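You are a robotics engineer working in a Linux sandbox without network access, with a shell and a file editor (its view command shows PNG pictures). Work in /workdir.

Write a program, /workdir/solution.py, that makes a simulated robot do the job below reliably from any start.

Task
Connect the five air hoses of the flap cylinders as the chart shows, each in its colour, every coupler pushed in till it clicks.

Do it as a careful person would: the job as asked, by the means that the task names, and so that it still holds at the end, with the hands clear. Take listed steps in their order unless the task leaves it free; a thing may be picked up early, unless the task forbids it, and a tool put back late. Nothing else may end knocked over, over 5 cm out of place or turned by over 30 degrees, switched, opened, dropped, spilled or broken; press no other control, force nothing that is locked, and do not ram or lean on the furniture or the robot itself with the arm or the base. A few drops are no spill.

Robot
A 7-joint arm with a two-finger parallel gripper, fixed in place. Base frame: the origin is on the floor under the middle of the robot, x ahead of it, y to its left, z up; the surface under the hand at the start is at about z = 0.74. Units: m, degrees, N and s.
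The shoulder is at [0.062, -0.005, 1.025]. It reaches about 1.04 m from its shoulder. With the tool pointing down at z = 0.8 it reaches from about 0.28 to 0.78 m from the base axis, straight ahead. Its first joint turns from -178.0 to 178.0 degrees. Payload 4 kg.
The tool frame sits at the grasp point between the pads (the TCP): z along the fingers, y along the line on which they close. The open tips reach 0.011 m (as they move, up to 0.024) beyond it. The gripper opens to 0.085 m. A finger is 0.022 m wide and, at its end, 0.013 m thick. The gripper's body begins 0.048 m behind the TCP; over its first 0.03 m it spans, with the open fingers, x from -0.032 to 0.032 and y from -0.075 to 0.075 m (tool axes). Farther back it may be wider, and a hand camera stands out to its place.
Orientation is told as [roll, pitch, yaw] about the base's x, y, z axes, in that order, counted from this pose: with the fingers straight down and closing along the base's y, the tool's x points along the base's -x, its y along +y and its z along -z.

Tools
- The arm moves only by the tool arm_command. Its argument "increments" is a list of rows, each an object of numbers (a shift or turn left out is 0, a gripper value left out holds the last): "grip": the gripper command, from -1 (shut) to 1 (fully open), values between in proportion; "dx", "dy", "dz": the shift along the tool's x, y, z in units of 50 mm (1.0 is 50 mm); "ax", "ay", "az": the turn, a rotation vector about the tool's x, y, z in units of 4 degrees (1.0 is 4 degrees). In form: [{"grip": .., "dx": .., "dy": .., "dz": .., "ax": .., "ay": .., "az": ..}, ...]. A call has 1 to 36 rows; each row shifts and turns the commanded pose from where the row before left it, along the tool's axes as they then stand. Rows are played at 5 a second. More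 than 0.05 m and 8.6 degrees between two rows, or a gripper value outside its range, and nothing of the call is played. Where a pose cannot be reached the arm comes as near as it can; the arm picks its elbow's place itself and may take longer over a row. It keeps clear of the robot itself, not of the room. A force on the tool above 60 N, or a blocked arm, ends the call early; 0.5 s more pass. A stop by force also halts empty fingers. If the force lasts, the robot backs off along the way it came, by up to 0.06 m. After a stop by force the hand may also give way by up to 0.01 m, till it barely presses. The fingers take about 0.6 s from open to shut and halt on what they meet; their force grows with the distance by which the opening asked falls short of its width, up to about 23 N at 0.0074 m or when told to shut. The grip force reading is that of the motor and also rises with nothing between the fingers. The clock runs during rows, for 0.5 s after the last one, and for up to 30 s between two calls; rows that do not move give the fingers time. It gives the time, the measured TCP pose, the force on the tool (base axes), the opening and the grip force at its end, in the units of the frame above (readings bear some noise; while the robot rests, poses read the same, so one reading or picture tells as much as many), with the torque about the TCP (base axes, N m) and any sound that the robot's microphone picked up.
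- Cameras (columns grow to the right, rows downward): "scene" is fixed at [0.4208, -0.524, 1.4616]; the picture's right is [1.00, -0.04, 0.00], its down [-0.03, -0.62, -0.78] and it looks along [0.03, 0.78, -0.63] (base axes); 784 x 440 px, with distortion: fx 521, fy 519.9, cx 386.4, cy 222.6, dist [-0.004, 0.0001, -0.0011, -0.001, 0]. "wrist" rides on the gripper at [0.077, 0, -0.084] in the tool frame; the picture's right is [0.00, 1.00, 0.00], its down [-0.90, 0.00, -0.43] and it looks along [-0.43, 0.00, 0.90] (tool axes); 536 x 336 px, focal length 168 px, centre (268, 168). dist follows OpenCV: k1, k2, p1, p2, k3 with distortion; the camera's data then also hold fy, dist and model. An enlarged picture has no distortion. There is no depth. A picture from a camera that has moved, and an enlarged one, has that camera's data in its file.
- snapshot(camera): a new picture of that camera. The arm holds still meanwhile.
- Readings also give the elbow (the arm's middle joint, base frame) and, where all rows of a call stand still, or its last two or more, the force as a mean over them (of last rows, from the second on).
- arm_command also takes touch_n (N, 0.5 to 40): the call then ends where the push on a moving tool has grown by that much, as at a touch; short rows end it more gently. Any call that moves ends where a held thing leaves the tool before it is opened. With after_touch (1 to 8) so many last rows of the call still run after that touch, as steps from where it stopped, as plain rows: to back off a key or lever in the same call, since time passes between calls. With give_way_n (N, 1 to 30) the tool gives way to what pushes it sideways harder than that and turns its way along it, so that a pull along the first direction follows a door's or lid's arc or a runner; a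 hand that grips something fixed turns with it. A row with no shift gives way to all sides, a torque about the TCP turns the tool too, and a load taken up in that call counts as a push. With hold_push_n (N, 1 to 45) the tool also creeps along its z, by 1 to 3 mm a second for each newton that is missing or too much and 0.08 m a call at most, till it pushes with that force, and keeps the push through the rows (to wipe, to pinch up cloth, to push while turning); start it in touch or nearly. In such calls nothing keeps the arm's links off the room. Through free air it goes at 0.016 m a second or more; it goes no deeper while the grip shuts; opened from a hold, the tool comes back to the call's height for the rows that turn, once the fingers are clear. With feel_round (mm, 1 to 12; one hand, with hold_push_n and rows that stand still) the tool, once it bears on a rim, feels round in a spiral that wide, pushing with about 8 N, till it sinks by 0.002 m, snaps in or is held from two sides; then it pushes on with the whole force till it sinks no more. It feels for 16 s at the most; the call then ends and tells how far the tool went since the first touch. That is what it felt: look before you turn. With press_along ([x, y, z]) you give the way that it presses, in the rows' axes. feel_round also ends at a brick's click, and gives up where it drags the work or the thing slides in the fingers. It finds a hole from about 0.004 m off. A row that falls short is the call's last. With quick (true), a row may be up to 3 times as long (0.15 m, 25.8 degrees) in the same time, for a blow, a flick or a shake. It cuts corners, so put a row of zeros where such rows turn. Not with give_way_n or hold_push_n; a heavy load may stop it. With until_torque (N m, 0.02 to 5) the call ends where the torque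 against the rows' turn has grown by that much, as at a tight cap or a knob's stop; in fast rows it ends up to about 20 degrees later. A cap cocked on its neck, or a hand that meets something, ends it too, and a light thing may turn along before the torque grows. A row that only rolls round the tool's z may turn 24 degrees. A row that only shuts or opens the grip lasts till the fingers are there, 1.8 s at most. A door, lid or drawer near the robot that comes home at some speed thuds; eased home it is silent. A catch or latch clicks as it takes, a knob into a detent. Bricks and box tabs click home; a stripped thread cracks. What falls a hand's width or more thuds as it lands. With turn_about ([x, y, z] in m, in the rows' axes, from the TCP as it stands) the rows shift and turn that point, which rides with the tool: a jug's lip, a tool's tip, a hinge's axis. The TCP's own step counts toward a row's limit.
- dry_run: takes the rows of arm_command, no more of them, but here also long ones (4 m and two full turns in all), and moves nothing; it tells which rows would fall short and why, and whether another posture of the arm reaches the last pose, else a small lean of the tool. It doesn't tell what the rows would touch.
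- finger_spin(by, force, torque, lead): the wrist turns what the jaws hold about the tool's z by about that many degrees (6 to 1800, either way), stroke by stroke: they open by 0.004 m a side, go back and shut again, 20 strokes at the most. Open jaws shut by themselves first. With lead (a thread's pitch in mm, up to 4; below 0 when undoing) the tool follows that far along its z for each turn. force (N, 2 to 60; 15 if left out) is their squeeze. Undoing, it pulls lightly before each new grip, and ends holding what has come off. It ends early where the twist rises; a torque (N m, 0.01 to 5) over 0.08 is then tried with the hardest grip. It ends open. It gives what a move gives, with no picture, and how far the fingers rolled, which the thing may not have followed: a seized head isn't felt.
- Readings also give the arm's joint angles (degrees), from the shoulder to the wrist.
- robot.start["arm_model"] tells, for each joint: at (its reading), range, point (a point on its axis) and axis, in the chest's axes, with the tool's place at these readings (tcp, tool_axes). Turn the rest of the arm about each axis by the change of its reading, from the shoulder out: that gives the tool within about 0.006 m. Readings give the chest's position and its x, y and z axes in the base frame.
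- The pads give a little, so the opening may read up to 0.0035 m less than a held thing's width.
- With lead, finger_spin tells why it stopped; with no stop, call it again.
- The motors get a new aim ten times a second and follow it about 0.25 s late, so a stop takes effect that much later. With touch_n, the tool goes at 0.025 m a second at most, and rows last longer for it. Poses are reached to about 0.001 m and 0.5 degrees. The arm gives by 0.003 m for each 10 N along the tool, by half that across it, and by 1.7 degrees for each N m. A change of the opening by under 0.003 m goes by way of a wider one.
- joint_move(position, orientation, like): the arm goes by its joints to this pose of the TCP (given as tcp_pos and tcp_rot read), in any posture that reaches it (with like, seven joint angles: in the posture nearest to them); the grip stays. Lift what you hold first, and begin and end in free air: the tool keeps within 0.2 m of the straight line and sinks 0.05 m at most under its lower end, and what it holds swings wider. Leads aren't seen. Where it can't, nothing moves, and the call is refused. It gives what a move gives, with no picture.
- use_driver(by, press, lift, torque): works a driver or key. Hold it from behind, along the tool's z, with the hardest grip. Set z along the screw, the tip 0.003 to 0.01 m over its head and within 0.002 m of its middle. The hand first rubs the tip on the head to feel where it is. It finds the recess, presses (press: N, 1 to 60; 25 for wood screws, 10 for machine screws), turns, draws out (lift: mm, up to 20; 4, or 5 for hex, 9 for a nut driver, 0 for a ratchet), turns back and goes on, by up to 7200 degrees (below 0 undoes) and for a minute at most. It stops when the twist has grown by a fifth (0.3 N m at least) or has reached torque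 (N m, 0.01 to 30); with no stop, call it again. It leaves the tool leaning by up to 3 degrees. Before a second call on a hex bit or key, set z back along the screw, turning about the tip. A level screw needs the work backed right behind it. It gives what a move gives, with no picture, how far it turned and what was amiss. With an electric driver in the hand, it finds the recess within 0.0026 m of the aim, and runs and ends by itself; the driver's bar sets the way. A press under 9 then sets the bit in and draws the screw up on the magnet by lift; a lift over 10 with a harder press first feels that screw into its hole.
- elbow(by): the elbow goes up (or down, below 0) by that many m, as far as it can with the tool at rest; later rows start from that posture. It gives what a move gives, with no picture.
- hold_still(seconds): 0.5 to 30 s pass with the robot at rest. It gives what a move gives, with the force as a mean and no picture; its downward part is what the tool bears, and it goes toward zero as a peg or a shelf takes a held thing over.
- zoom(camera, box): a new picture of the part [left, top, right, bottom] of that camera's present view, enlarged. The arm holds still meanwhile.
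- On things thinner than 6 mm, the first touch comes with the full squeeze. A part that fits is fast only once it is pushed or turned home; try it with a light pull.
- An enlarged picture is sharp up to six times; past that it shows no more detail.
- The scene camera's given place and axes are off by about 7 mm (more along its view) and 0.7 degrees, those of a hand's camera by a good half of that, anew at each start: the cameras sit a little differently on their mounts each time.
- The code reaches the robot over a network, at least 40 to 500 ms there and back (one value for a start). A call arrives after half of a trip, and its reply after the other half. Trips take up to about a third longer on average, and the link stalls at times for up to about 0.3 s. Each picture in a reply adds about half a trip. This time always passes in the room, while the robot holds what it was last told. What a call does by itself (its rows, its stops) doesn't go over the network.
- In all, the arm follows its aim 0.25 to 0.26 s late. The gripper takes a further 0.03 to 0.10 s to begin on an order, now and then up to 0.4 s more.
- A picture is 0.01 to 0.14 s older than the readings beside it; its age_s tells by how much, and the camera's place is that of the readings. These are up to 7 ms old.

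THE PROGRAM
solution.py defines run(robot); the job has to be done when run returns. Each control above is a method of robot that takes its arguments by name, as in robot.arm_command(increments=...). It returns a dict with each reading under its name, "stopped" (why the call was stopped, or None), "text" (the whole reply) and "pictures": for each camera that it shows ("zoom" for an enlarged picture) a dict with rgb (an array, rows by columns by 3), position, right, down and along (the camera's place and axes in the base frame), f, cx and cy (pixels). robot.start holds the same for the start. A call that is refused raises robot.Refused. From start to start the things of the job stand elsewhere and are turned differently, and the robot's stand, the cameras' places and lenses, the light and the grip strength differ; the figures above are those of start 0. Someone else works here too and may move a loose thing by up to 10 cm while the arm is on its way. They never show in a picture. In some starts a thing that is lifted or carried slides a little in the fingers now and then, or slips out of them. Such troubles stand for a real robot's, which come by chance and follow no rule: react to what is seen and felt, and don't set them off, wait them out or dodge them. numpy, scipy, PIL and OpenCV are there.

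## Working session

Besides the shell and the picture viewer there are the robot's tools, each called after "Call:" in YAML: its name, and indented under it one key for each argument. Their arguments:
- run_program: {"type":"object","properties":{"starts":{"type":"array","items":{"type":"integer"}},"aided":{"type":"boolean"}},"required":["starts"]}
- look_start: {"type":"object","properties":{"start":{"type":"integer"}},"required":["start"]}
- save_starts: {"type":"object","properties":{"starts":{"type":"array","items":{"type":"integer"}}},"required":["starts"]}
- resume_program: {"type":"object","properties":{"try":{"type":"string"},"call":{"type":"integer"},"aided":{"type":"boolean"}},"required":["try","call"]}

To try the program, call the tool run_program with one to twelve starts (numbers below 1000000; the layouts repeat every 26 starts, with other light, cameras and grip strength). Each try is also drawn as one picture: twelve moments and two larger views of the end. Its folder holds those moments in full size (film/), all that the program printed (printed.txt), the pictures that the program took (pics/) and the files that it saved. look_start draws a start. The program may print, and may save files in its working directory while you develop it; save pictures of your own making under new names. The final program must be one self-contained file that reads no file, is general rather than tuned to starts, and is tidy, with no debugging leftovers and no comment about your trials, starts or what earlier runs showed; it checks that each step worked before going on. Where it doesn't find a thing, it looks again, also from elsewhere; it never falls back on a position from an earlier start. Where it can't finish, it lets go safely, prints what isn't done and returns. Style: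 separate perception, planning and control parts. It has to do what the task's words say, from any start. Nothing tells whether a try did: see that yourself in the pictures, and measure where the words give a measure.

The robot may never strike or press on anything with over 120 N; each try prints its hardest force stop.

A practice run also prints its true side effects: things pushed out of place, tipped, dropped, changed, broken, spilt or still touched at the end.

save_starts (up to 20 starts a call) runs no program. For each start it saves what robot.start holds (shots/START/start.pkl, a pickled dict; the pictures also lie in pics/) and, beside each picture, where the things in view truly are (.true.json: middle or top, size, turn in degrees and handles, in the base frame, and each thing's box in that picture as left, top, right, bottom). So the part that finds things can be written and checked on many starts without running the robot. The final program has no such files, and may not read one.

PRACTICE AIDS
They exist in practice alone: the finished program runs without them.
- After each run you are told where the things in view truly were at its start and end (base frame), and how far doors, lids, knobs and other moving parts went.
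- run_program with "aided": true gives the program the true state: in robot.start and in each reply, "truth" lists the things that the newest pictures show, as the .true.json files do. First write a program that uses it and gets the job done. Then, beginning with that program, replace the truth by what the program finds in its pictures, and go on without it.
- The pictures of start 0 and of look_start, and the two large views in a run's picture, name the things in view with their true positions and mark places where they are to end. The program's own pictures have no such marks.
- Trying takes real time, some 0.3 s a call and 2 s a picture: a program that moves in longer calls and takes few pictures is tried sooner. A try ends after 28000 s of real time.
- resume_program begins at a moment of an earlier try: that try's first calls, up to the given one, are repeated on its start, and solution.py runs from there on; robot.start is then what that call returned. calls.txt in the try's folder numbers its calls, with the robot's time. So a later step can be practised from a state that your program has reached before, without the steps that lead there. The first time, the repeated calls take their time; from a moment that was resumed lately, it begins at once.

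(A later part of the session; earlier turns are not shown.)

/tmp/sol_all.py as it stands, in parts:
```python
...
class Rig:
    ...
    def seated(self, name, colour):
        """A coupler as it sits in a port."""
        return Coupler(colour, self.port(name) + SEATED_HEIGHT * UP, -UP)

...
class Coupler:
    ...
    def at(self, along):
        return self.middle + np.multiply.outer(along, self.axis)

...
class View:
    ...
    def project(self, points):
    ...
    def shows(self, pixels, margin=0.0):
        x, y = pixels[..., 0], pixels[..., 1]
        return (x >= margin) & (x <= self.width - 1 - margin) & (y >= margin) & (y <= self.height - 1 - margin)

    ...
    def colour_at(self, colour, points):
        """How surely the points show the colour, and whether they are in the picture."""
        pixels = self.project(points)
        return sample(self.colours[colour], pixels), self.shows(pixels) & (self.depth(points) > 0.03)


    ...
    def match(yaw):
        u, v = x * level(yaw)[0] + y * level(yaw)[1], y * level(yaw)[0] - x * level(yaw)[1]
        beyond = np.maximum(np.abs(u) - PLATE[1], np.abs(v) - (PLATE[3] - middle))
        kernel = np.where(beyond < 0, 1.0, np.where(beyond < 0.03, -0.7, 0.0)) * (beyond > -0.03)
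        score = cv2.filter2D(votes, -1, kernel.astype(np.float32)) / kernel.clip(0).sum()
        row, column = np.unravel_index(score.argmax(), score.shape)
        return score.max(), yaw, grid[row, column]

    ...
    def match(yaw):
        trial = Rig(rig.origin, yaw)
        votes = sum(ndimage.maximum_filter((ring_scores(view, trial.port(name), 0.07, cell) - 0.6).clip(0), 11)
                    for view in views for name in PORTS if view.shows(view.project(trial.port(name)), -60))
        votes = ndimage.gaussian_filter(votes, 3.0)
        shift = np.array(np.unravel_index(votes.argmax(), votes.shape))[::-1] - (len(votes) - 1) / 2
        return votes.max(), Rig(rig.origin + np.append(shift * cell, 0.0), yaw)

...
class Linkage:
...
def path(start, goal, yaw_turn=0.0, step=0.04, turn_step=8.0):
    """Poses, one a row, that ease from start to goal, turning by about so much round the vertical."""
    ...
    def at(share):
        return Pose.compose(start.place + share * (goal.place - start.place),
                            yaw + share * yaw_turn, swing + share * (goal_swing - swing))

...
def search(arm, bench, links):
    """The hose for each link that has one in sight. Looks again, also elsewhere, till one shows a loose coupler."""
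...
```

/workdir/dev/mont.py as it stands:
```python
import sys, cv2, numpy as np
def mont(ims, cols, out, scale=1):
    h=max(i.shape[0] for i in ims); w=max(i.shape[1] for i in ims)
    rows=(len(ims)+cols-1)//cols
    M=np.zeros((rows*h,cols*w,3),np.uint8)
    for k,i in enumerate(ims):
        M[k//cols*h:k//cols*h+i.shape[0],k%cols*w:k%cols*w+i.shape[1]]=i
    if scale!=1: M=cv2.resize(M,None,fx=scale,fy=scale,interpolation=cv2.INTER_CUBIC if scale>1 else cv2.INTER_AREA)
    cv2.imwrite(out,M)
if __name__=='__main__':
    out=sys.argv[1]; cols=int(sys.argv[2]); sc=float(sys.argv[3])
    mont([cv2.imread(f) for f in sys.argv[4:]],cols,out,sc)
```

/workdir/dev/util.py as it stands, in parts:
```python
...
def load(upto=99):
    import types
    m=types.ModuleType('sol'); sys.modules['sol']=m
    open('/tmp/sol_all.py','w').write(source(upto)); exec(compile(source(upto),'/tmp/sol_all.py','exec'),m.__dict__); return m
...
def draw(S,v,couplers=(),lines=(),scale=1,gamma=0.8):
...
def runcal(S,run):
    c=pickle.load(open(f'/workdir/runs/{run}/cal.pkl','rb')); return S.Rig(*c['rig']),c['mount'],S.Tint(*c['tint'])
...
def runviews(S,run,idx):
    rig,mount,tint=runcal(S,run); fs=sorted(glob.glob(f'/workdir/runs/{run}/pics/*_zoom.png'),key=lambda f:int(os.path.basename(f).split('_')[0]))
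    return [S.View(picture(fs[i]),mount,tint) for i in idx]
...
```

```bash
cd /workdir; cat dev/src/60_arm.py dev/src/65_scout.py
```

```text
# ======================================================================================
# Control: the arm
# ======================================================================================

class Setback(Exception):
    """A step didn't work and may be tried anew."""


def rows_along(start, poses, split=True):
    """The rows of arm_command that lead from a pose through the given ones."""
    rows = []
    for pose in poses:
        spin = Rotation.from_matrix(start.axes.T @ pose.axes).as_rotvec(degrees=True)
        count = 1 + int(max(distance(start.place, pose.place) / 0.049, np.linalg.norm(spin) / 8.5)) * split
        for k in range(count):
            shift = start.to_tool(pose.place) @ turn(spin * k / count)
            values = np.concatenate([shift / 0.05, spin / 4.0]) / count
            rows.append(dict(zip(("dx", "dy", "dz", "ax", "ay", "az"), map(float, values))))
        start = pose
    return rows


class Arm:
    """Moves the robot, takes its pictures and keeps its last readings and what it has heard."""

    def __init__(self, robot):
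        self.robot, self.linkage = robot, Linkage(robot.start)
        self.mount, self.tint = np.zeros(6), None
        self.clicks = self.pops = 0
        self.reply = robot.start

    def call(self, control, **arguments):
        reply = getattr(self.robot, control)(**arguments)
        heard = " ".join(line for line in reply["text"].splitlines() if line.startswith("heard"))
        self.clicks += heard.count("snap") + heard.count("click")
        self.pops += heard.count("pop")
        if "tcp_pos" in reply:
            self.reply = reply
        return reply

    @property
    def pose(self):
        return Pose.read(self.reply)

    @property
    def opening(self):
        return self.reply["opening"]

    @property
    def upward_force(self):
        return self.reply["force"][2]

    def holds(self, width):
        return abs(self.opening - width + 0.0005) < 0.003

    def set_opening(self, width):
        self.call("arm_command", increments=[{"grip": float(np.clip(2 * width / FULL_OPENING - 1, -1.0, 1.0))}])

    def play(self, poses, **options):
        """Goes through the poses, one a row. Tells whether it got to the last."""
        rows = rows_along(self.pose, poses) + [{}]
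        for first in range(0, len(rows), 36):
            reply = self.call("arm_command", increments=rows[first:first + 36], **options)
            if reply["stopped"] or "out of reach" in reply["text"]:
                return False
        return True

    def go(self, goal, step=0.02, turn_step=6.0):
        return self.play(path(self.pose, goal, step=step, turn_step=turn_step))

    def align(self, point, goal, within):
        """Shifts the hand till the readings put a point of the tool frame at a goal near by."""
        for gain in (0.8, 0.6, 0.6):
            lacking = goal - self.pose.to_base(point)
            if np.linalg.norm(lacking * [1, 1, 0.4]) > within:
                self.play([self.pose.shifted(gain * lacking)])

    def creep(self, shift, force, step=0.002):
        """Goes straight by a shift. Tells whether a push of that force stopped it."""
        count = int(np.ceil(np.linalg.norm(shift) / step))
        self.play([self.pose.shifted(shift * k / count) for k in range(1, count + 1)], touch_n=force)
        return bool(self.reply["stopped"])

    def can_follow(self, poses):
        """Whether the arm can go through the poses from where it is."""
        picked = [poses[k] for k in np.unique(np.linspace(0, len(poses) - 1, 36).round().astype(int))]
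        try:
            return "short" not in self.call("dry_run", increments=rows_along(self.pose, picked, split=False))["text"]
        except self.robot.Refused:
            return False

    def withdraw(self):
        """Draws the hand back from the things and up."""
        if self.pose.place[2] < SAFE_HEIGHT - 0.01:
            self.play(retreat(self.pose)[1:])
        for _ in range(2):
            if self.pose.place[2] < SAFE_HEIGHT - 0.01:
                self.go(clear_of_shoulder(self.pose.shifted((SAFE_HEIGHT - self.pose.place[2]) * UP)))

    def swing_to(self, posture, splits=3):
        """Goes into a posture in free air: by the joints, if need be in stages, and a short refused stage by rows."""
        goal = self.linkage.place(posture)[0]
        angles = Rotation.from_matrix(goal.axes @ TOOL_DOWN).as_euler("xyz", degrees=True)
        try:
            return not self.call("joint_move", position=goal.place.tolist(), orientation=angles.tolist(),
                                 like=posture.tolist())["stopped"]
        except self.robot.Refused:
            now = np.array(self.reply["joint angles"])
            if splits == 0 or np.abs(posture - now).max() < 30.0:
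                return self.go(goal, 0.04, 8.0)
            return self.swing_to(self.linkage.halfway(now, posture), splits - 1) and self.swing_to(posture, splits - 1)

    def look(self, point, zoom):
        """A picture of the wrist camera, enlarged around a point."""
        right, down, along = (self.pose.axes @ CAMERA_AXES).T
        camera = View({**self.robot.start["pictures"]["wrist"], "position": self.pose.to_base(CAMERA_PLACE),
                       "right": right, "down": down, "along": along}, self.mount)
        size = np.array([camera.width, camera.height])
        half = np.ceil(size / zoom / 2)
        middle = np.clip(camera.project(point).round(), half, size - half)
        box = [int(k) for k in (*(middle - half), *(middle + half))]
        return View(self.call("zoom", camera="wrist", box=box)["pictures"]["zoom"], self.mount, self.tint)

    def views_of(self, rig, target, slants, span, zoom, **options):
        """Pictures of a place in the rig's frame along several lines of sight."""
        target = rig.to_base(target)
        postures = viewpoints(self.linkage, rig, target, slants, span, **options)
        return [self.look(target, zoom) for posture in postures if self.swing_to(posture)]


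# ======================================================================================
# Control: looking about
# ======================================================================================

# For measuring the rig: where to look (u, v), with which yaw and at which slant.
RIG_LOOKS = ((-0.19, 0.03, -35, 35), (-0.19, 0.03, -90, 0), (0.0, 0.0, 180, 0),
             (0.2, 0.0, 90, 0), (0.2, 0.0, 10, 35), (0.0, 0.0, 45, 35))
SURVEY_SLANTS = (((16, 20), (16, -20), (-16, 0)), ((30, 0), (0, -22), (0, 22)))


def rough_rigs(arm):
    """Rough poses of the rig: from the first pictures, then from new ones with the arm elsewhere."""
    yield find_plate([View(arm.robot.start["pictures"]["scene"])], NOMINAL_BENCH_HEIGHT)
    for bearing in (45.0, 0.0, 90.0, -45.0):
        if arm.swing_to(np.array([bearing, -5.0, 0.0, 90.0, 0.0, 70.0, 0.0])):
            for camera in ("scene", "wrist"):
                yield find_plate([View(arm.call("snapshot", camera=camera)["pictures"][camera])], NOMINAL_BENCH_HEIGHT)


def find_rig(arm):
    """The rig, measured together with the wrist camera's mount and tint; or None."""
    for rough in filter(None, rough_rigs(arm)):
        views = [view for u, v, yaw, slant in RIG_LOOKS for view in arm.views_of(
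            rough, [u, v, 0.0], [(slant, 0)], 0.28, 2.0, yaw=yaw, lowest=0.96, above_axis=12.0)]
        rig, mount, sightings = measure_rig(views, rough) if len(views) > 2 else (None, None, 0)
        if sightings >= 15:
            arm.mount, arm.tint = mount, measure_tint(views)
            print(f"found the rig from {sightings} sightings of its ports")
            return rig
    return None


def find_links(arm, rig):
    """The links of the chart, or none; where they aren't clear, it looks again at what it saw of them."""
    u = 0.08
    for slant, zoom, elsewhere in (((45, 0), 1.6, -0.2), ((40, 10), 1.9, 0.3), ((52, -10), 1.4, 0.0), ((35, 0), 2.1, 0.0)):
        for view in arm.views_of(rig, [u, 0.2, 0.09], [slant], 0.5, zoom):
            lines = chart_lines(view, rig)
            if links := links_of(lines, rig):
                print("the chart shows: " + "; ".join(map(str, links)))
                return links
            u = np.mean([rig.to_rig(ends)[:, 0] for _, ends in lines]) if lines else elsewhere
    return []


def survey(arm, bench, place, slants):
    """Looks at a part of the bench and renews what is known of the hoses. Gives those that it saw."""
    views = arm.views_of(bench.rig, [*place, -0.01], slants, 0.44, 1.7)
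    found = find_hoses(views, bench) if len(views) > 1 else []
    bench.hoses = found + [hose for hose in bench.hoses
                           if np.mean(sum(view.shows(view.project(hose.line)) for view in views) >= 2) < 0.3]
    return found


def search(arm, bench, links):
    """The hose for each link that has one in sight. Looks again, also elsewhere, till one shows a loose coupler."""
    side, done = np.sign(links[0].middle), bench.done_ends(links[0])
    home = (0.4 * PORTS[done[0]][0] + 0.6 * links[0].middle, -0.08) if done else (0.21 * side, -0.12)
    looks = [(home, 0, 0.22), (home, 1, 0.22), ((-0.21 * side, -0.12), 0, 1.0), ((0.1 * side, -0.05), 1, 1.0)]
    picks = {}
    for place, slants, farthest in looks:
        for hose in picks.values():
            place = bench.rig.to_rig(hose.line[[0, -1]]).mean(axis=0)[:2]
        found = survey(arm, bench, place, SURVEY_SLANTS[slants])
        picks = {link: hose for link in links if (hose := hose_for(link, found, bench, farthest))}
        if any(hose.loose or slants and len(hose.line) > 30 for hose in picks.values()):
            break
    return picks


def inspect(arm, bench):
    """Looks at the plugged ports, and counts those as open again whose coupler isn't home."""
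    for u in (-0.17, 0.17):
        views = arm.views_of(bench.rig, [u, 0.0, 0.02], ((15, 0), (35, 20), (35, -20)), 0.42, 2.4)
        for port in unseated(views, bench, suspect=arm.pops > 0):
            print(f"the coupler in {port} has come out")
            del bench.plugged[port]
    arm.pops = 0
```

```bash
cd /workdir; cat dev/src/70_hand.py dev/src/80_job.py; cat dev/tail.py
```

```text
# ======================================================================================
# Control: handling couplers and hoses
# ======================================================================================

# Where the tip is set down, try by try: ahead of the port's middle and to its left.
ENTRY_OFFSETS = 0.001 * np.array([(0, 0), (0, 0), (1.3, 0), (-1.3, 0), (0, 1.2), (0, -1.2), (2.6, 0), (-2.6, 0)])


class Hand:
    """Carries out errands."""

    def __init__(self, arm, bench):
        self.arm, self.bench = arm, bench

    def begin(self, choices):
        """Comes down for the first of the errands that the arm can follow. Gives its plan, or None."""
        arm = self.arm
        for errand in choices[:4]:
            if arm.swing_to(errand.posture) and arm.can_follow(errand.way_down + errand.onward):
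                arm.set_opening(errand.plan.grasp.opening)
                if not arm.play(errand.way_down):
                    raise Setback("the arm was stopped on its way down")
                return errand.plan
        return None

    def close_on(self, grasp, width):
        """Goes in from the stand-off and shuts the fingers on a thing of that width."""
        arm = self.arm
        if abs(grasp.opening - arm.opening) > 0.003:
            arm.set_opening(grasp.opening)
        arm.go(grasp.backed(0.018), 0.012, 4.0)
        if not arm.creep(grasp.pose.place - arm.pose.place, 4.0, 0.004):
            arm.align(np.zeros(3), grasp.pose.place, 0.0008)
        if distance(arm.pose.place, grasp.pose.place) < 0.0035:
            arm.set_opening(0.0)
            if arm.holds(width):
                return
            arm.set_opening(grasp.opening)
        arm.go(grasp.backed(STAND_OFF), 0.015)
        raise Setback("the fingers didn't get hold")

    def sight(self, grasp):
        """The coupler as two close pictures show it, the second from the stand-off."""
        arm, coupler, rig = self.arm, grasp.coupler, self.bench.rig
        views = [arm.look(coupler.middle, 3.5)]
        arm.go(grasp.backed(STAND_OFF), 0.025)
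        views.append(arm.look(coupler.middle, 4.0))
        seen = fit_coupler(views, coupler)
        if likeness_of(views, seen) < 0.75:
            near = [other for other in find_couplers(views, coupler.colour, rig)
                    if distance(other.middle, coupler.middle) < 0.015 and angle_between(other.axis, coupler.axis) < 35]
            if not near:
                raise Setback("the coupler isn't where it was seen")
            seen = near[0]
        return settled(seen, rig, 0.0015)

    def see_held(self, held, floor=0.0):
        """The coupler in the tool frame as a new picture shows it, if that is clear; None if it has slipped out."""
        if not self.arm.holds(2 * SLEEVE_RADIUS):
            return None
        view = self.arm.look(self.arm.pose.to_base(held.middle), 4.7)
        fit = fit_held(view, held.in_base(view.tool()), floor)
        return held if fit is None else fit.in_tool(view.tool())

    def tip_depth(self, held, port):
        return self.bench.rig.port(port)[2] - self.arm.pose.to_base(held.at(TIP))[2]

    def push(self, way, forces):
        """Pushes down by a way, with rising force. Tells whether it clicked."""
        arm, clicks, goal = self.arm, self.arm.clicks, self.arm.pose.place[2] - way
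        for force in forces:
            give = max(force - arm.upward_force, 2.0) / ARM_STIFFNESS
            arm.creep(-(max(arm.pose.place[2] - goal, 0.0) + give) * UP, 30.0)
            if arm.clicks > clicks:
                return True
        return False

    def push_from_behind(self, held, port):
        """For a coupler that slides in the pads: grips the hose behind it and pushes against its cone."""
        arm = self.arm
        lacking, cone = TIP - SEATED_HEIGHT - self.tip_depth(held, port), arm.pose.to_base(held.at(CONE_BACK))
        arm.set_opening(0.022)
        arm.go(arm.pose.shifted((cone[2] - arm.pose.to_base([PAD_HALF_WIDTH, 0.0, PAD_END])[2] + 0.001) * UP), 0.008)
        arm.set_opening(0.0)
        return arm.holds(2 * HOSE_RADIUS) and self.push(max(lacking, 0.0), (20.0, 26.0, 30.0, 30.0))

    def insert(self, held, seating):
        """Sets the nipple into the port and pushes it home. Tells whether it clicked."""
        arm, port, mouth = self.arm, seating.port, self.bench.rig.port(seating.port)
        for ahead, aside in ENTRY_OFFSETS:
            held = self.see_held(held)
            if held is None or seating_of(held, port, seating.heading, Obstacles(self.bench)) is None:
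                return False
            aim, clicks = mouth + ahead * level(seating.heading) + aside * level(seating.heading + 90.0), arm.clicks
            arm.go(upright_pose(held, seating.heading, aim + 0.004 * UP), 0.006, 3.0)
            arm.align(held.at(TIP), aim + 0.0025 * UP, 0.0006)
            arm.creep((self.tip_depth(held, port) - 0.0065) * UP, 6.0, 0.0012)
            if self.tip_depth(held, port) > 0.0018:
                if arm.clicks > clicks or self.push(TIP - SEATED_HEIGHT - self.tip_depth(held, port), (16.0, 20.0, 24.0)):
                    return True
                slid = self.see_held(held, mouth[2] + 0.001) or held
                if slid is not held and self.tip_depth(slid, port) > 0.005:
                    return self.push_from_behind(slid, port)
            arm.go(arm.pose.shifted((max(self.tip_depth(held, port), 0.0) + 0.014) * UP), 0.006)
        return False

    def lay_back(self, way):
        """Takes what the fingers still hold back along the way that it came, and lowers it to the bench."""
        arm = self.arm
        if arm.opening > 0.002:
            nearest = int(np.argmin([distance(pose.place, arm.pose.place) for pose in way]))
            arm.play(path(arm.pose, way[nearest], step=0.015) + way[:nearest][::-1])
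            arm.creep(-0.11 * UP, 3.0, 0.005)
        arm.set_opening(0.032)

    def plug(self, plan):
        """Takes the plan's coupler and plugs it in."""
        arm, bench, port = self.arm, self.bench, plan.seating.port
        grasp = adapted(plan.grasp, self.sight(plan.grasp), Obstacles(bench, plan.grasp.coupler))
        if grasp is None:
            raise Setback("there is no room for the fingers")
        self.close_on(grasp, 2 * SLEEVE_RADIUS)
        held, up = grasp.coupler.in_tool(arm.pose), lifted(grasp, bench.rig)
        arm.go(up)
        held = self.see_held(held)
        seating = held and seating_of(held, port, plan.seating.heading, Obstacles(bench))
        carry = seating and plan.carry(bench, arm.pose, held, seating)
        if not (carry and arm.can_follow(carry)):
            self.lay_back([up])
            raise Setback("the coupler can't be brought to its port as it is held")
        if not (arm.play(carry) and self.insert(held, seating)):
            self.lay_back([up, *carry])
            raise Setback(f"the coupler didn't go into {port}")
        bench.plugged[port] = plan.link.colour
        arm.set_opening(RELEASE_OPENING)
        print(f"a {plan.link.colour} coupler clicked into {port}")

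    def shift(self, plan):
        """Lays the end of the plan's hose out in the open."""
        arm = self.arm
        self.close_on(plan.grasp, plan.width)
        arm.play(plan.carry(self.bench))
        arm.creep(min(plan.goal.place[2] - arm.pose.place[2], -0.002) * UP, 3.0, 0.004)
        arm.set_opening(0.024)
        print(f"laid a {plan.hose.colour} hose out anew")

    def carry_out(self, choices):
        """Carries out the first of the errands that can be begun, and draws back. Tells whether there was one."""
        plan = None
        try:
            if plan := self.begin(choices):
                self.bench.mishaps.append(plan.grasp.coupler.middle)
                (self.plug if isinstance(plan, Plugging) else self.shift)(plan)
                self.bench.mishaps.pop()
        finally:
            if self.arm.opening < 0.016:
                self.arm.set_opening(RELEASE_OPENING)
            self.arm.withdraw()
        return plan is not None


# ======================================================================================
# Control: the job
# ======================================================================================

POOR_PLAN = 6.0          # the cost above which a hose is first laid out anew
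TRIES = (5, 9)           # how many steps may bring a link no further, in the first and the second round


def step(arm, bench, links, patient):
    """Plugs in one coupler of one of the links or, where none can be taken well, lays a hose out anew."""
    picks = search(arm, bench, links)
    if not picks:
        raise Setback(f"can't find the {links[0]}")
    hand = Hand(arm, bench)
    ways = errands([plan for link, hose in picks.items() for plan in pluggings(link, hose, bench)], bench, arm.linkage)
    good = [errand for errand in ways if errand.cost < POOR_PLAN or not patient]
    if hand.carry_out(good):
        return
    if hand.carry_out(errands([plan for hose in picks.values() for plan in shiftings(hose, bench)], bench, arm.linkage)):
        return
    if not hand.carry_out(ways[len(good):]):
        raise Setback(f"no way to take the {links[0]}")


def open_links(links, bench):
    return [link for link in links if len(bench.done_ends(link)) < 2]


def connect(arm, bench, links):
    """Works on the links till all are seen to be done or the tries are used up."""
    fruitless = Counter()
    for tries in (*TRIES, TRIES[-1]):
        while due := next_links([link for link in open_links(links, bench) if fruitless[link] < tries], bench):
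            count = len(bench.plugged)
            try:
                step(arm, bench, due, patient=fruitless[due[0]] % 3 < 2)
            except (Setback, arm.robot.Refused) as setback:
                print(setback)
            if arm.pops:
                inspect(arm, bench)
            if len(bench.plugged) <= count:
                fruitless.update(due)
        inspect(arm, bench)
        if not open_links(links, bench):
            return


def run(robot):
    arm = Arm(robot)
    arm.withdraw()
    rig = find_rig(arm)
    links = find_links(arm, rig) if rig else []
    if not links:
        print(f"not done: no hose is connected, as the {'chart' if rig else 'rig'} wasn't made out")
        return
    bench = Bench(rig)
    connect(arm, bench, links)
    left = open_links(links, bench)
    print("not done: " + "; ".join(map(str, left)) if left else "done: all five hoses are connected")


# ---- development logging ----
import pickle as _pickle, time as _time, traceback as _tb, sys as _sys
_LOG = open("log.txt", "w")
_STATE = {"n": 0, "truth": [], "clock": 0.0, "pic": 0, "step": 0}
def _log(*a):
    print(f"[{_STATE['n']} {_STATE['clock']:.0f}s]", *a, file=_LOG, flush=True)
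def _r(v, n=1): return np.round(np.asarray(v, float), n).tolist()
class _Proxy:
    def __init__(self, robot):
        self._robot, self.start, self.Refused = robot, robot.start, robot.Refused
    def __getattr__(self, name):
        def call(**kw):
            try:
                r = getattr(self._robot, name)(**kw)
            except self._robot.Refused as e:
                _log("REFUSED", name, e); raise
            _STATE["n"] += 1
            _STATE["clock"] = r.get("clock", _STATE["clock"])
            if r.get("truth"): _STATE["truth"] = r["truth"]
            opts = {k: v for k, v in kw.items() if k != "increments"}
            extra = [l[:200] for l in r["text"].splitlines() if l.startswith(("heard", "stopped")) or "short" in l or "out of reach" in l]
            if name == "joint_move":
                off = np.abs(np.array(r["joint angles"]) - kw["like"]).max()
                if off > 8: extra.append(f"OFF {_r(kw['like'], 0)}")
            if "tcp_pos" in r:
                _log("   .", name, len(kw.get("increments", [])), opts if name == "arm_command" else "", _r(r["tcp_pos"], 4), _r(r["tcp_rot"], 0), "F", _r(r["force"]), "op", r["opening"], "gf", r["grasp_force"], "j", _r(r["joint angles"], 0), r["stopped"] or "", *extra)
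            else:
                _STATE["pic"] += name == "zoom"
                _log("   .", name, f"#{_STATE['pic'] - 1}" if name == "zoom" else "", *extra)
            return r
        return call
def _true_couplers():
    t = _STATE["truth"]
    t = t.get("things", t) if isinstance(t, dict) else t
    return [x for x in t if x.get("name") == "hose coupler"]
def _vs_truth(c):
    cs = _true_couplers()
    if not cs: return ""
    x = min(cs, key=lambda x: distance(x["centre"], c.middle))
    return f"err {_r(1000 * (c.middle - np.array(x['centre'])))} tilt {x.get('tilt')}/{angle_between(c.axis, -UP):.0f}"
def _wrap(owner, name, after):
    g = owner if isinstance(owner, dict) else None
    inner = g[name] if g else getattr(owner, name)
    def outer(*a, **k):
        t0 = _time.process_time()
        try:
            r = inner(*a, **k)
        except Setback as e:
            if name == "step": _log("SETBACK", e)
            raise
        try:
            text = after(r, *a, **k)
            if text is not None: _log(name, f"cpu {_time.process_time() - t0:.1f}", text)
        except Exception: _log(name, "LOGFAIL", _tb.format_exc().splitlines()[-1])
        return r
    if g: g[name] = outer
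    else: setattr(owner, name, outer)
def _hoses(rig, hs):
    return "".join(f"\n      {h.colour} n={len(h.line)} {h.ports} " + " | ".join(f"{_r(rig.to_rig(c.middle), 3)} ax {_r(c.axis @ rig.axes, 2)} {_vs_truth(c)}" for c in h.loose) for h in hs)
def _plan(rig, p):
    head = f"{p.link.colour}->{p.seating.port} hd {wrapped(p.seating.heading - rig.yaw - 90):.0f}" if isinstance(p, Plugging) else f"SHIFT {p.hose.colour} w {p.width} to {_r(rig.to_rig(p.goal.place), 2)}"
    return (f"{head} from {_r(rig.to_rig(p.grasp.coupler.middle), 3)} lean {p.grasp.lean:.0f} op {p.grasp.opening} "
            f"tilt {angle_between(p.grasp.pose.axes[:, 2], -UP):.0f} wind {p.winding:.0f} turn {p.yaw_turn:.0f} cost {p.cost:.1f} (g {p.grasp.cost:.1f})")
def _held(h): return "None" if h is None else f"{_r(h.middle * 1000, 2)} yaw/pivot {_r(np.degrees(np.arcsin(h.axis[1:])), 1)}"
def _cal(rig, arm):
    _pickle.dump({"rig": (rig.origin, rig.yaw, rig.offsets), "mount": arm.mount, "tint": astuple(arm.tint)}, open("cal.pkl", "wb"))
    return f"{_r(rig.origin, 4)} {rig.yaw:.2f} mount {_r(arm.mount[:3] * 1000)} {_r(arm.mount[3:], 2)}"
def _survey(r, arm, bench, *a):
    _pickle.dump({"plugged": dict(bench.plugged), "mishaps": list(bench.mishaps), "pic": _STATE["pic"],
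                  "hoses": [(h.colour, h.line, [(c.middle, c.axis) for c in h.loose], h.ports) for h in bench.hoses]}, open(f"bench_{_STATE['n']}.pkl", "wb"))
    return _hoses(bench.rig, r)
_G = globals()
_wrap(_G, "find_rig", lambda r, arm: _cal(r, arm))
_wrap(_G, "survey", _survey)
_wrap(_G, "step", lambda r, *a, **k: None)
_wrap(_G, "unseated", lambda r, views, bench, suspect: f"{r} " + " ".join(f"{1000 * (fit_coupler(views, bench.rig.seated(p, c)).middle - bench.rig.seated(p, c).middle)[2]:.1f}" for p, c in bench.plugged.items() if sum(v.shows(v.project(bench.rig.port(p)), 25) for v in views) > 1))
_wrap(_G, "errands", lambda r, plans, bench, *a: f"{len(plans)} plans, errands {[round(float(e.cost), 1) for e in r]}")
_wrap(_G, "fit_held", lambda r, *a: "UNCLEAR" if r is None else None)
_wrap(Hand, "begin", lambda r, hand, ch: r and _plan(hand.bench.rig, r) + f" #{[e.plan is r for e in ch].index(True)}")
_wrap(Hand, "sight", lambda r, hand, g: f"moved {_r(1000 * (r.middle - g.coupler.middle))} {angle_between(r.axis, g.coupler.axis):.0f} deg {_vs_truth(r)}")
_wrap(Hand, "see_held", lambda r, hand, *a: _held(r) + " " + ("" if r is None else _vs_truth(r.in_base(hand.arm.pose))))
_wrap(Hand, "push", lambda r, *a: r)
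_wrap(Hand, "insert", lambda r, *a: r)
_run = run
def run(robot):
    try:
        _run(_Proxy(robot))
    except Exception:
        open("crash.txt", "w").write(_tb.format_exc()); print('CRASH', _tb.format_exc().splitlines()[-1]); _log("CRASH")
```

```bash
cd /workdir; cat dev/util.py dev/sm.sh dev/lg.sh dev/sv.py dev/pat.py dev/t19.py; ls runs | tail -30; nproc
```

```text
import glob,json,pickle,sys,os,cv2,numpy as np
sys.path.insert(0,'/workdir/dev')
from mont import mont
def source(upto=99):
    return ''.join(open(f).read() for f in sorted(glob.glob('/workdir/dev/src/*.py')) if int(os.path.basename(f)[:2])<=upto)
def load(upto=99):
    import types
    m=types.ModuleType('sol'); sys.modules['sol']=m
    open('/tmp/sol_all.py','w').write(source(upto)); exec(compile(source(upto),'/tmp/sol_all.py','exec'),m.__dict__); return m
def picture(png):
    d=json.load(open(png[:-4]+'.json')); d={k:(np.array(v) if isinstance(v,list) else v) for k,v in d.items()}
    d['rgb']=cv2.imread(png)[...,::-1].copy(); return d

BGR={'red':(0,0,255),'blue':(255,128,0),'yellow':(0,220,255)}
def draw(S,v,couplers=(),lines=(),scale=1,gamma=0.8):
    im=(255*(v.rgb[...,::-1]/255.)**gamma).astype(np.uint8).copy()
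    if scale!=1: im=cv2.resize(im,None,fx=scale,fy=scale,interpolation=cv2.INTER_CUBIC)
    P=lambda x:((v.project(x)+0.5)*scale-0.5)
    I=lambda p:tuple(int(round(k*16)) for k in np.clip(p,-2000,4000))
    for c in couplers:
        if v.depth(c.middle)<0.03: continue
        for p in P(S.coloured_outline(v,c)[0]): cv2.circle(im,I(p),12,(0,255,0),-1,cv2.LINE_AA,4)
        cv2.line(im,I(P(c.middle)),I(P(c.at(S.TIP))),(255,0,255),1,cv2.LINE_AA,4)
    for l in lines:
        for p,d in zip(P(l),v.depth(l)):
            if d>0.03: cv2.circle(im,I(p),16,(255,255,255),-1,cv2.LINE_AA,4)
    return im
def runcal(S,run):
    c=pickle.load(open(f'/workdir/runs/{run}/cal.pkl','rb')); return S.Rig(*c['rig']),c['mount'],S.Tint(*c['tint'])
def runbench(S,run,n):
    rig,mount,tint=runcal(S,run); d=pickle.load(open(f'/workdir/runs/{run}/bench_{n}.pkl','rb'))
    hs=[S.Hose(c,l,[S.Coupler(c,m,a) for m,a in lo],p) for c,l,lo,p in d['hoses']]
    b=S.Bench(rig,d['plugged'],hs,d['mishaps']); b.pic=d['pic']; return b
def runviews(S,run,idx):
    rig,mount,tint=runcal(S,run); fs=sorted(glob.glob(f'/workdir/runs/{run}/pics/*_zoom.png'),key=lambda f:int(os.path.basename(f).split('_')[0]))
    return [S.View(picture(fs[i]),mount,tint) for i in idx]
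def linkage(S,st): return S.Linkage(pickle.load(open(f'/workdir/shots/{st%26}/start.pkl','rb')))
#!/bin/bash
# step summary: plans, setbacks and oddities only
grep -a '^\[' /workdir/runs/$1/log.txt | grep -av 'REFUSED joint\|\. joint_move' | grep -a 'begin\|SETBACK\|REFUSED\|CRASH\|UNCLEAR\|False\|None\|short\|pop\|thud\|LOGFAIL\|errands' | sed -E 's/ cpu [0-9.]+//; s/\.0([],])/\1/g; s/ +/ /g; s/plans, errands//' | awk '/errands/ {sub(/.*errands /,""); e=e " {" $0 "}"; next} {print $0 e; e=""}' | cut -c1-${2:-190}
#!/bin/bash
# lg.sh run from to [width]
awk -v a=$2 -v b=$3 '{ if (match($0,/^\[[0-9]+ /)) n=substr($0,2,RLENGTH-2)+0; if (n>=a && n<=b) print }' /workdir/runs/$1/log.txt | grep -a "^\[" | sed -E 's/arm_command//; s/stopped in row ([0-9]+).*/STOP\1/; s/\.0([],])/\1/g; s/\{\}//; s/row [0-9, ]+ \(row/(row/; s/ +/ /g' | cut -c1-${4:-190}
# sv.py run call [npics] : draws a survey
from util import *
S=load(); run,n=sys.argv[1],int(sys.argv[2]); k=int(sys.argv[3]) if len(sys.argv)>3 else 3
b=runbench(S,run,n); vs=runviews(S,run,range(b.pic-k,b.pic))
mont([draw(S,v,[c for h in b.hoses for c in h.loose],[h.line for h in b.hoses]) for v in vs],2 if k!=3 else 3,'/tmp/a.png',float(sys.argv[4]) if len(sys.argv)>4 else 1)
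def sub(f,a,b):
    p='/workdir/dev/src/'+f; s=open(p).read(); assert s.count(a)==1,(f,a,s.count(a)); open(p,'w').write(s.replace(a,b))
from util import *
import time
S=load(); np.set_printoptions(suppress=True,linewidth=200)
for run,idx,pl,link in (('013_start12',(-6,-5,-4),{'IN':'red','AIR':'red','B':'blue','left REAR':'blue','left ROD':'yellow','A':'yellow','C':'yellow','right ROD':'yellow'},S.Link('blue',('D','right REAR'))),
   ('013_start18',(-6,-5,-4),{'IN':'red','AIR':'red','left ROD':'yellow','right REAR':'blue'},S.Link('blue',('D','right REAR'))),
   ('013_start0',(7,8,9),{},S.Link('red',('IN','AIR')))):
    rig=runcal(S,run)[0]; L=linkage(S,int(run.split('start')[1])); b=S.Bench(rig,pl)
    b.hoses=S.find_hoses(runviews(S,run,idx),b); h=S.hose_for(link,b.hoses,b,0.22)
    print(run,len(h.line),h.ports,len(h.loose))
    for f in (lambda:S.pluggings(link,h,b),lambda:S.shiftings(h,b)):
        t=time.time(); ps=f(); t1=time.time(); es=S.errands(ps,b,L); print(' ',len(ps),round(t1-t,1),round(time.time()-t1,1))
        for e in es[:3]:
            p=e.plan; print('    ',round(e.cost,2),round(p.cost,2),round(p.grasp.cost,2),rig.to_rig(p.grasp.coupler.middle).round(3),p.grasp.lean,round(p.winding),round(p.yaw_turn),e.posture.round(),len(e.way_down),len(e.onward), rig.to_rig(p.goal.place).round(3) if hasattr(p,'goal') else p.seating.port)
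for st,run in ((12,'013_start12'),(18,'013_start18'),(1,'013_start1'),(24,'013_start24')):
    rig=runcal(S,run)[0]; L=linkage(S,st); print(st,rig.to_rig(S.SHOULDER).round(2))
    t=time.time()
    print(' rig',[len(S.viewpoints(L,rig,rig.to_base([u,v,0]),[(sl,0)],0.28,yaw=yaw,lowest=0.96,above_axis=12.0)) for u,v,yaw,sl in S.RIG_LOOKS],round(time.time()-t,1))
    for u in (-0.21,0.21):
        t=time.time(); T=rig.to_base([u,-0.12,-0.01]); js=S.viewpoints(L,rig,T,S.SURVEY_SLANTS[0],0.44)
        print(' ',u,round(time.time()-t,1),[j.round().astype(int).tolist() for j in js],[(rig.to_rig(L.place(j)[0].to_base(S.CAMERA_PLACE))-rig.to_rig(T)).round(2).tolist() for j in js])
011_start0
012_start0
012_start4
013_start0
013_start1
013_start12
013_start13
013_start15
013_start18
013_start21
013_start23
013_start24
013_start4
013_start8
013_start9
014_start0
014_start1
014_start12
014_start13
014_start15
014_start18
014_start21
014_start23
014_start24
014_start4
014_start8
014_start9
015_start0
016_start0
017_start0
2
```

```bash
cd /workdir; grep -a "unseated" runs/014_start*/log.txt | cut -c1-150; sed -n 1,12p runs/014_start0/log.txt | cut -c1-200
```

```text
runs/014_start0/log.txt:[346 798s] unseated cpu 0.4 ['AIR'] -0.5 -1.4 -2.9 -1.3 -1.5 -1.0 -1.1
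runs/014_start0/log.txt:[352 810s] unseated cpu 0.3 [] -2.2 -2.3 -3.4 -2.0 -1.8 -2.7
runs/014_start0/log.txt:[446 1063s] unseated cpu 0.5 ['IN'] 3.3 -2.9 -1.2 -1.2 -2.2 -0.7
runs/014_start0/log.txt:[452 1076s] unseated cpu 0.4 [] -1.6 -2.4 -1.7 -1.4 -2.0
runs/014_start0/log.txt:[521 1248s] unseated cpu 0.5 [] -2.5 -1.2 -1.0 -0.9 -0.8 0.4
runs/014_start0/log.txt:[527 1261s] unseated cpu 0.4 [] -1.9 -2.8 -2.4 -1.7 -2.5
runs/014_start0/log.txt:[568 1368s] unseated cpu 0.2 [] -2.7 -1.1 0.2 -1.0 -1.1 0.1 -0.3
runs/014_start0/log.txt:[574 1381s] unseated cpu 0.2 [] -2.2 -3.0 -2.9 -1.9 -2.9 -2.4
runs/014_start1/log.txt:[371 897s] unseated cpu 0.1 [] -0.1 -3.4 -1.2 -2.8 -1.6
runs/014_start1/log.txt:[377 910s] unseated cpu 0.2 [] -0.4 -1.6 -1.8 -1.6 -0.7
runs/014_start1/log.txt:[467 1169s] unseated cpu 0.2 [] -0.5 -2.5 -2.6 -3.0 -2.3
runs/014_start1/log.txt:[473 1182s] unseated cpu 0.3 [] -0.7 -1.8 -2.1 -1.8 -1.2
runs/014_start1/log.txt:[479 1198s] unseated cpu 0.2 [] -0.5 -2.7 -2.3 -1.6 -1.5
runs/014_start1/log.txt:[485 1211s] unseated cpu 0.3 [] -0.9 -1.4 -2.0 -1.4 -1.1
runs/014_start12/log.txt:[314 733s] unseated cpu 0.3 [] -1.4 -1.2 -1.6 -1.1 -1.6 -1.8 -1.8
runs/014_start12/log.txt:[320 746s] unseated cpu 0.3 [] -1.7 -1.4 -2.5 -1.9 -3.0 -2.0
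runs/014_start13/log.txt:[312 781s] unseated cpu 0.2 [] -1.8 -2.5 -2.4 -2.1 -3.2 -2.3 -2.4
runs/014_start13/log.txt:[318 796s] unseated cpu 0.3 [] -3.4 -4.1 -3.4 -3.6 -2.3 -4.0
runs/014_start18/log.txt:[398 1152s] unseated cpu 0.3 [] 0.4 0.6 -1.9 -0.5 0.3 -0.9
runs/014_start18/log.txt:[404 1166s] unseated cpu 0.3 [] 0.5 -0.5 -0.7 -1.5 -1.6 -0.7
runs/014_start18/log.txt:[437 1268s] unseated cpu 0.4 [] 0.5 0.5 -1.8 -1.3 0.2 -0.7 -0.8
runs/014_start18/log.txt:[443 1283s] unseated cpu 0.2 [] 0.1 -2.2 -0.8 -1.1 -1.1 -0.8 -0.5
runs/014_start21/log.txt:[392 1014s] unseated cpu 0.3 [] -0.9 -1.1 -1.4 -0.7 -2.1 -0.9 -1.2
runs/014_start21/log.txt:[398 1028s] unseated cpu 0.3 [] -1.1 -1.0 -1.3 -1.3 -1.2 -0.9
runs/014_start23/log.txt:[406 949s] unseated cpu 0.3 [] -0.9 -0.5 -2.3 -1.4 -1.0 -1.2 -0.6
runs/014_start23/log.txt:[412 964s] unseated cpu 0.3 [] -1.0 -1.2 -1.3 -2.0 -1.6 -1.5
runs/014_start24/log.txt:[382 894s] unseated cpu 0.3 ['left REAR'] -1.5 -2.7 0.0 -1.8 -0.0 -1.7
runs/014_start24/log.txt:[388 907s] unseated cpu 0.4 ['IN', 'C'] -3.1 -2.0 -1.4 -2.8 -2.0 -3.3
runs/014_start24/log.txt:[465 1110s] unseated cpu 0.3 [] -1.6 -0.3 -0.3 -2.7 -1.3
runs/014_start24/log.txt:[471 1122s] unseated cpu 0.4 [] -3.4 0.2 -1.6 -3.0 -2.7
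runs/014_start24/log.txt:[568 1373s] unseated cpu 0.3 [] -1.7 -0.8 -1.3 -2.8 -3.2
runs/014_start24/log.txt:[574 1385s] unseated cpu 0.3 [] -2.8 0.7 -1.7 -2.1 -2.8
runs/014_start24/log.txt:[581 1404s] unseated cpu 0.1 [] -1.6 0.0 -0.7 -3.7 -2.1
runs/014_start24/log.txt:[587 1416s] unseated cpu 0.1 [] -1.8 0.5 -1.4 -1.2 -2.2
runs/014_start24/log.txt:[713 1720s] unseated cpu 0.2 [] -3.9 -1.4 -0.8 -3.7 -2.5
runs/014_start24/log.txt:[719 1732s] unseated cpu 0.2 [] -2.7 2.1 -1.2 -1.5 -2.0 -2.9
runs/014_start24/log.txt:[726 1750s] unseated cpu 0.1 [] -1.1 -1.6 -0.0 -3.3 -2.9
runs/014_start24/log.txt:[732 1762s] unseated cpu 0.2 [] -3.1 0.3 -2.3 -3.3 -3.6 -3.6
runs/014_start4/log.txt:[412 1037s] unseated cpu 0.2 [] -2.1 -2.6 -2.0 -3.7 -2.8 -9.5 -2.5
runs/014_start4/log.txt:[418 1051s] unseated cpu 0.3 [] -1.7 -1.4 -2.8 -1.9 -2.1 -2.1
runs/014_start8/log.txt:[335 785s] unseated cpu 0.2 ['AIR'] -0.4 -1.0 -1.6 -1.2 -1.2 -0.2 -0.5
runs/014_start8/log.txt:[341 797s] unseated cpu 0.3 [] -1.8 -1.4 -1.6 -1.2 -1.6 -0.9
runs/014_start8/log.txt:[372 887s] unseated cpu 0.3 [] 1.3 -1.1 -1.5 -0.7 0.2 -0.2
runs/014_start8/log.txt:[378 899s] unseated cpu 0.4 [] -0.5 -1.7 -1.6 -1.4 -1.7 -1.0
runs/014_start8/log.txt:[514 1263s] unseated cpu 0.3 [] 0.5 -2.3 -1.1 -1.0 -0.7 -0.9 0.6
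runs/014_start8/log.txt:[520 1275s] unseated cpu 0.2 [] -1.0 -2.3 -2.2 -1.9 -2.3 -1.6
runs/014_start9/log.txt:[324 859s] unseated cpu 0.3 [] -1.6 -1.4 -2.2 -2.5 -1.8 -2.1 -1.6
runs/014_start9/log.txt:[330 876s] unseated cpu 0.3 [] -1.4 -2.5 -1.9 -2.6 -2.5 -2.8
[1 1s]    . arm_command 3 {} [0.4641, 0.2825, 1.0495] [1.0, -1.0, 0.0] F [0.2, 0.5, -0.1] op 0.0854 gf 0.0 j [27.0, 25.0, -13.0, 74.0, 6.0, 80.0, 140.0] 
[2 6s]    . joint_move 0  [0.4058, 0.4872, 0.963] [19.0, -16.0, 12.0] F [-0.4, 0.5, 0.3] op 0.0854 gf 0.1 j [51.0, 28.0, -2.0, 91.0, -6.0, 37.0, 147.0] 
[3 6s]    . zoom #0
[4 9s]    . joint_move 0  [0.4491, 0.4944, 0.9672] [10.0, 13.0, -41.0] F [0.0, -0.3, -0.1] op 0.0854 gf 0.2 j [46.0, 40.0, 2.0, 65.0, -16.0, 66.0, 99.0] 
[5 9s]    . zoom #1
[6 15s]    . joint_move 0  [0.507, 0.3603, 0.9699] [0.0, 13.0, -134.0] F [0.2, 0.5, -0.3] op 0.0854 gf 0.1 j [38.0, 30.0, -0.0, 82.0, -2.0, 55.0, 9.0] 
[7 15s]    . zoom #2
[8 20s]    . joint_move 0  [0.6276, 0.2769, 0.9675] [-10.0, 13.0, 132.0] F [0.6, -0.8, 0.4] op 0.0854 gf 0.0 j [32.0, 38.0, 2.0, 68.0, 11.0, 61.0, -82.0] 
[9 20s]    . zoom #3
[10 24s]    . joint_move 0  [0.6404, 0.2239, 0.9686] [-6.0, -21.0, 55.0] F [-0.4, 0.3, -0.6] op 0.0854 gf 0.0 j [18.0, 32.0, 1.0, 81.0, -12.0, 47.0, -136.0] 
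[11 24s]    . zoom #4
[12 26s]    . joint_move 0  [0.4698, 0.3766, 0.9615] [-23.0, -13.0, 88.0] F [-1.5, -0.6, 0.5] op 0.0854 gf 0.2 j [51.0, 23.0, 4.0, 100.0, 16.0, 33.0, -154.0] 
```

```bash
cd /workdir/dev; cat > t30.py <<'EOF'
from util import *
import re,ast
S=load()
def inspections(run):
    plugged={}; zooms=[]; cur=None
    for l in open(f'/workdir/runs/{run}/log.txt',errors='ignore'):
        m=re.match(r'\[(\d+) ',l)
        if not m: continue
        n=int(m.group(1))
        if z:=re.search(r'zoom #(\d+)',l): zooms.append((n,int(z.group(1))))
        if b:=re.search(r'begin cpu \S+ (\w+)->(.+?) hd',l): cur=(b.group(2),b.group(1))
        if re.search(r'\] insert cpu \S+ True',l): plugged[cur[0]]=cur[1]
        if u:=re.search(r'unseated cpu \S+ (\[.*?\])',l):
            idx=[i for k,i in zooms[-3:] if k>n-7]
            out=ast.literal_eval(u.group(1))
            yield n,idx,dict(plugged),out
            for p in out: plugged.pop(p,None)
if __name__=='__main__':
  for run in sorted(os.path.basename(r) for r in glob.glob('/workdir/runs/014_*')):
    if not os.path.exists(f'/workdir/runs/{run}/cal.pkl'): continue
    rig=runcal(S,run)[0]
    for n,idx,pl,out in inspections(run):
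        vs=runviews(S,run,idx); row=[]
        for port,colour in pl.items():
            seat=rig.seated(port,colour); sh=[v for v in vs if v.shows(v.project(seat.middle),25)]
            if len(sh)<2: continue
            sl=seat.at(np.linspace(S.SLEEVE_BACK,-0.006,7))
            own=[v.colour_at(colour,sl)[0].mean() for v in sh]; oth=[sum(v.colour_at(c,sl)[0].mean() for c in S.COLOURS if c!=colour) for v in sh]
            if np.median(own)<0.6 or port in out: row.append(f"{port}{'*' if port in out else ''} own {np.round(own,2)} oth {np.round(oth,2)}")
        if row: print(run,n,idx,' | '.join(row))
EOF
python3 t30.py
```

```text
014_start0 346 [81, 82, 83] AIR* own [1.   0.03 0.23] oth [0.   0.96 0.36]
014_start0 446 [110, 111, 112] IN* own [1. 1. 1.] oth [0. 0. 0.]
014_start18 404 [99, 100, 101] A own [0. 1.] oth [0.7 0. ]
014_start24 382 [90, 91] left REAR* own [0. 0.] oth [0. 0.]
014_start24 388 [92, 93, 94] IN* own [1. 0. 0.] oth [0.  0.6 0. ] | C* own [0.47 0.   0.15] oth [0.05 0.59 0.32]
014_start24 713 [181, 182] IN own [0. 1.] oth [0. 0.]
014_start24 719 [183, 184, 185] IN own [0.45 0.45 0.46] oth [0. 0. 0.]
014_start24 726 [186, 187] IN own [0. 1.] oth [0. 0.]
014_start24 732 [188, 189, 190] IN own [0.57 0.38 0.48] oth [0.   0.09 0.01]
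014_start4 412 [82, 83] AIR own [1. 0.] oth [0.   0.69]
014_start8 335 [79, 80, 81] AIR* own [1.   0.   0.04] oth [0.   0.96 0.63]
```

```bash
cd /workdir/dev; cat > t31.py <<'EOF'
from t30 import *
ims=[]
for run,idx,port,colour in (('014_start24',[90,91],'left REAR','blue'),('014_start24',[92,93,94],'IN','red'),('014_start24',[92,93,94],'C','yellow'),('014_start0',[110,111,112],'IN','red'),('014_start24',[183,184,185],'IN','red')):
    rig=runcal(S,run)[0]; seat=rig.seated(port,colour)
    for v in runviews(S,run,idx)+[None]*(3-len(idx)):
        if v is None: ims.append(np.zeros((300,300,3),np.uint8)); continue
        im=draw(S,v,[seat],scale=2.5); p=((v.project(seat.middle)+0.5)*2.5).astype(int)
        im=cv2.copyMakeBorder(im,300,300,300,300,cv2.BORDER_CONSTANT); ims.append(im[p[1]+150:p[1]+450,p[0]+150:p[0]+450])
mont(ims,6,'/tmp/a.png',1)
EOF
python3 t31.py
```

```text
(no output)
```

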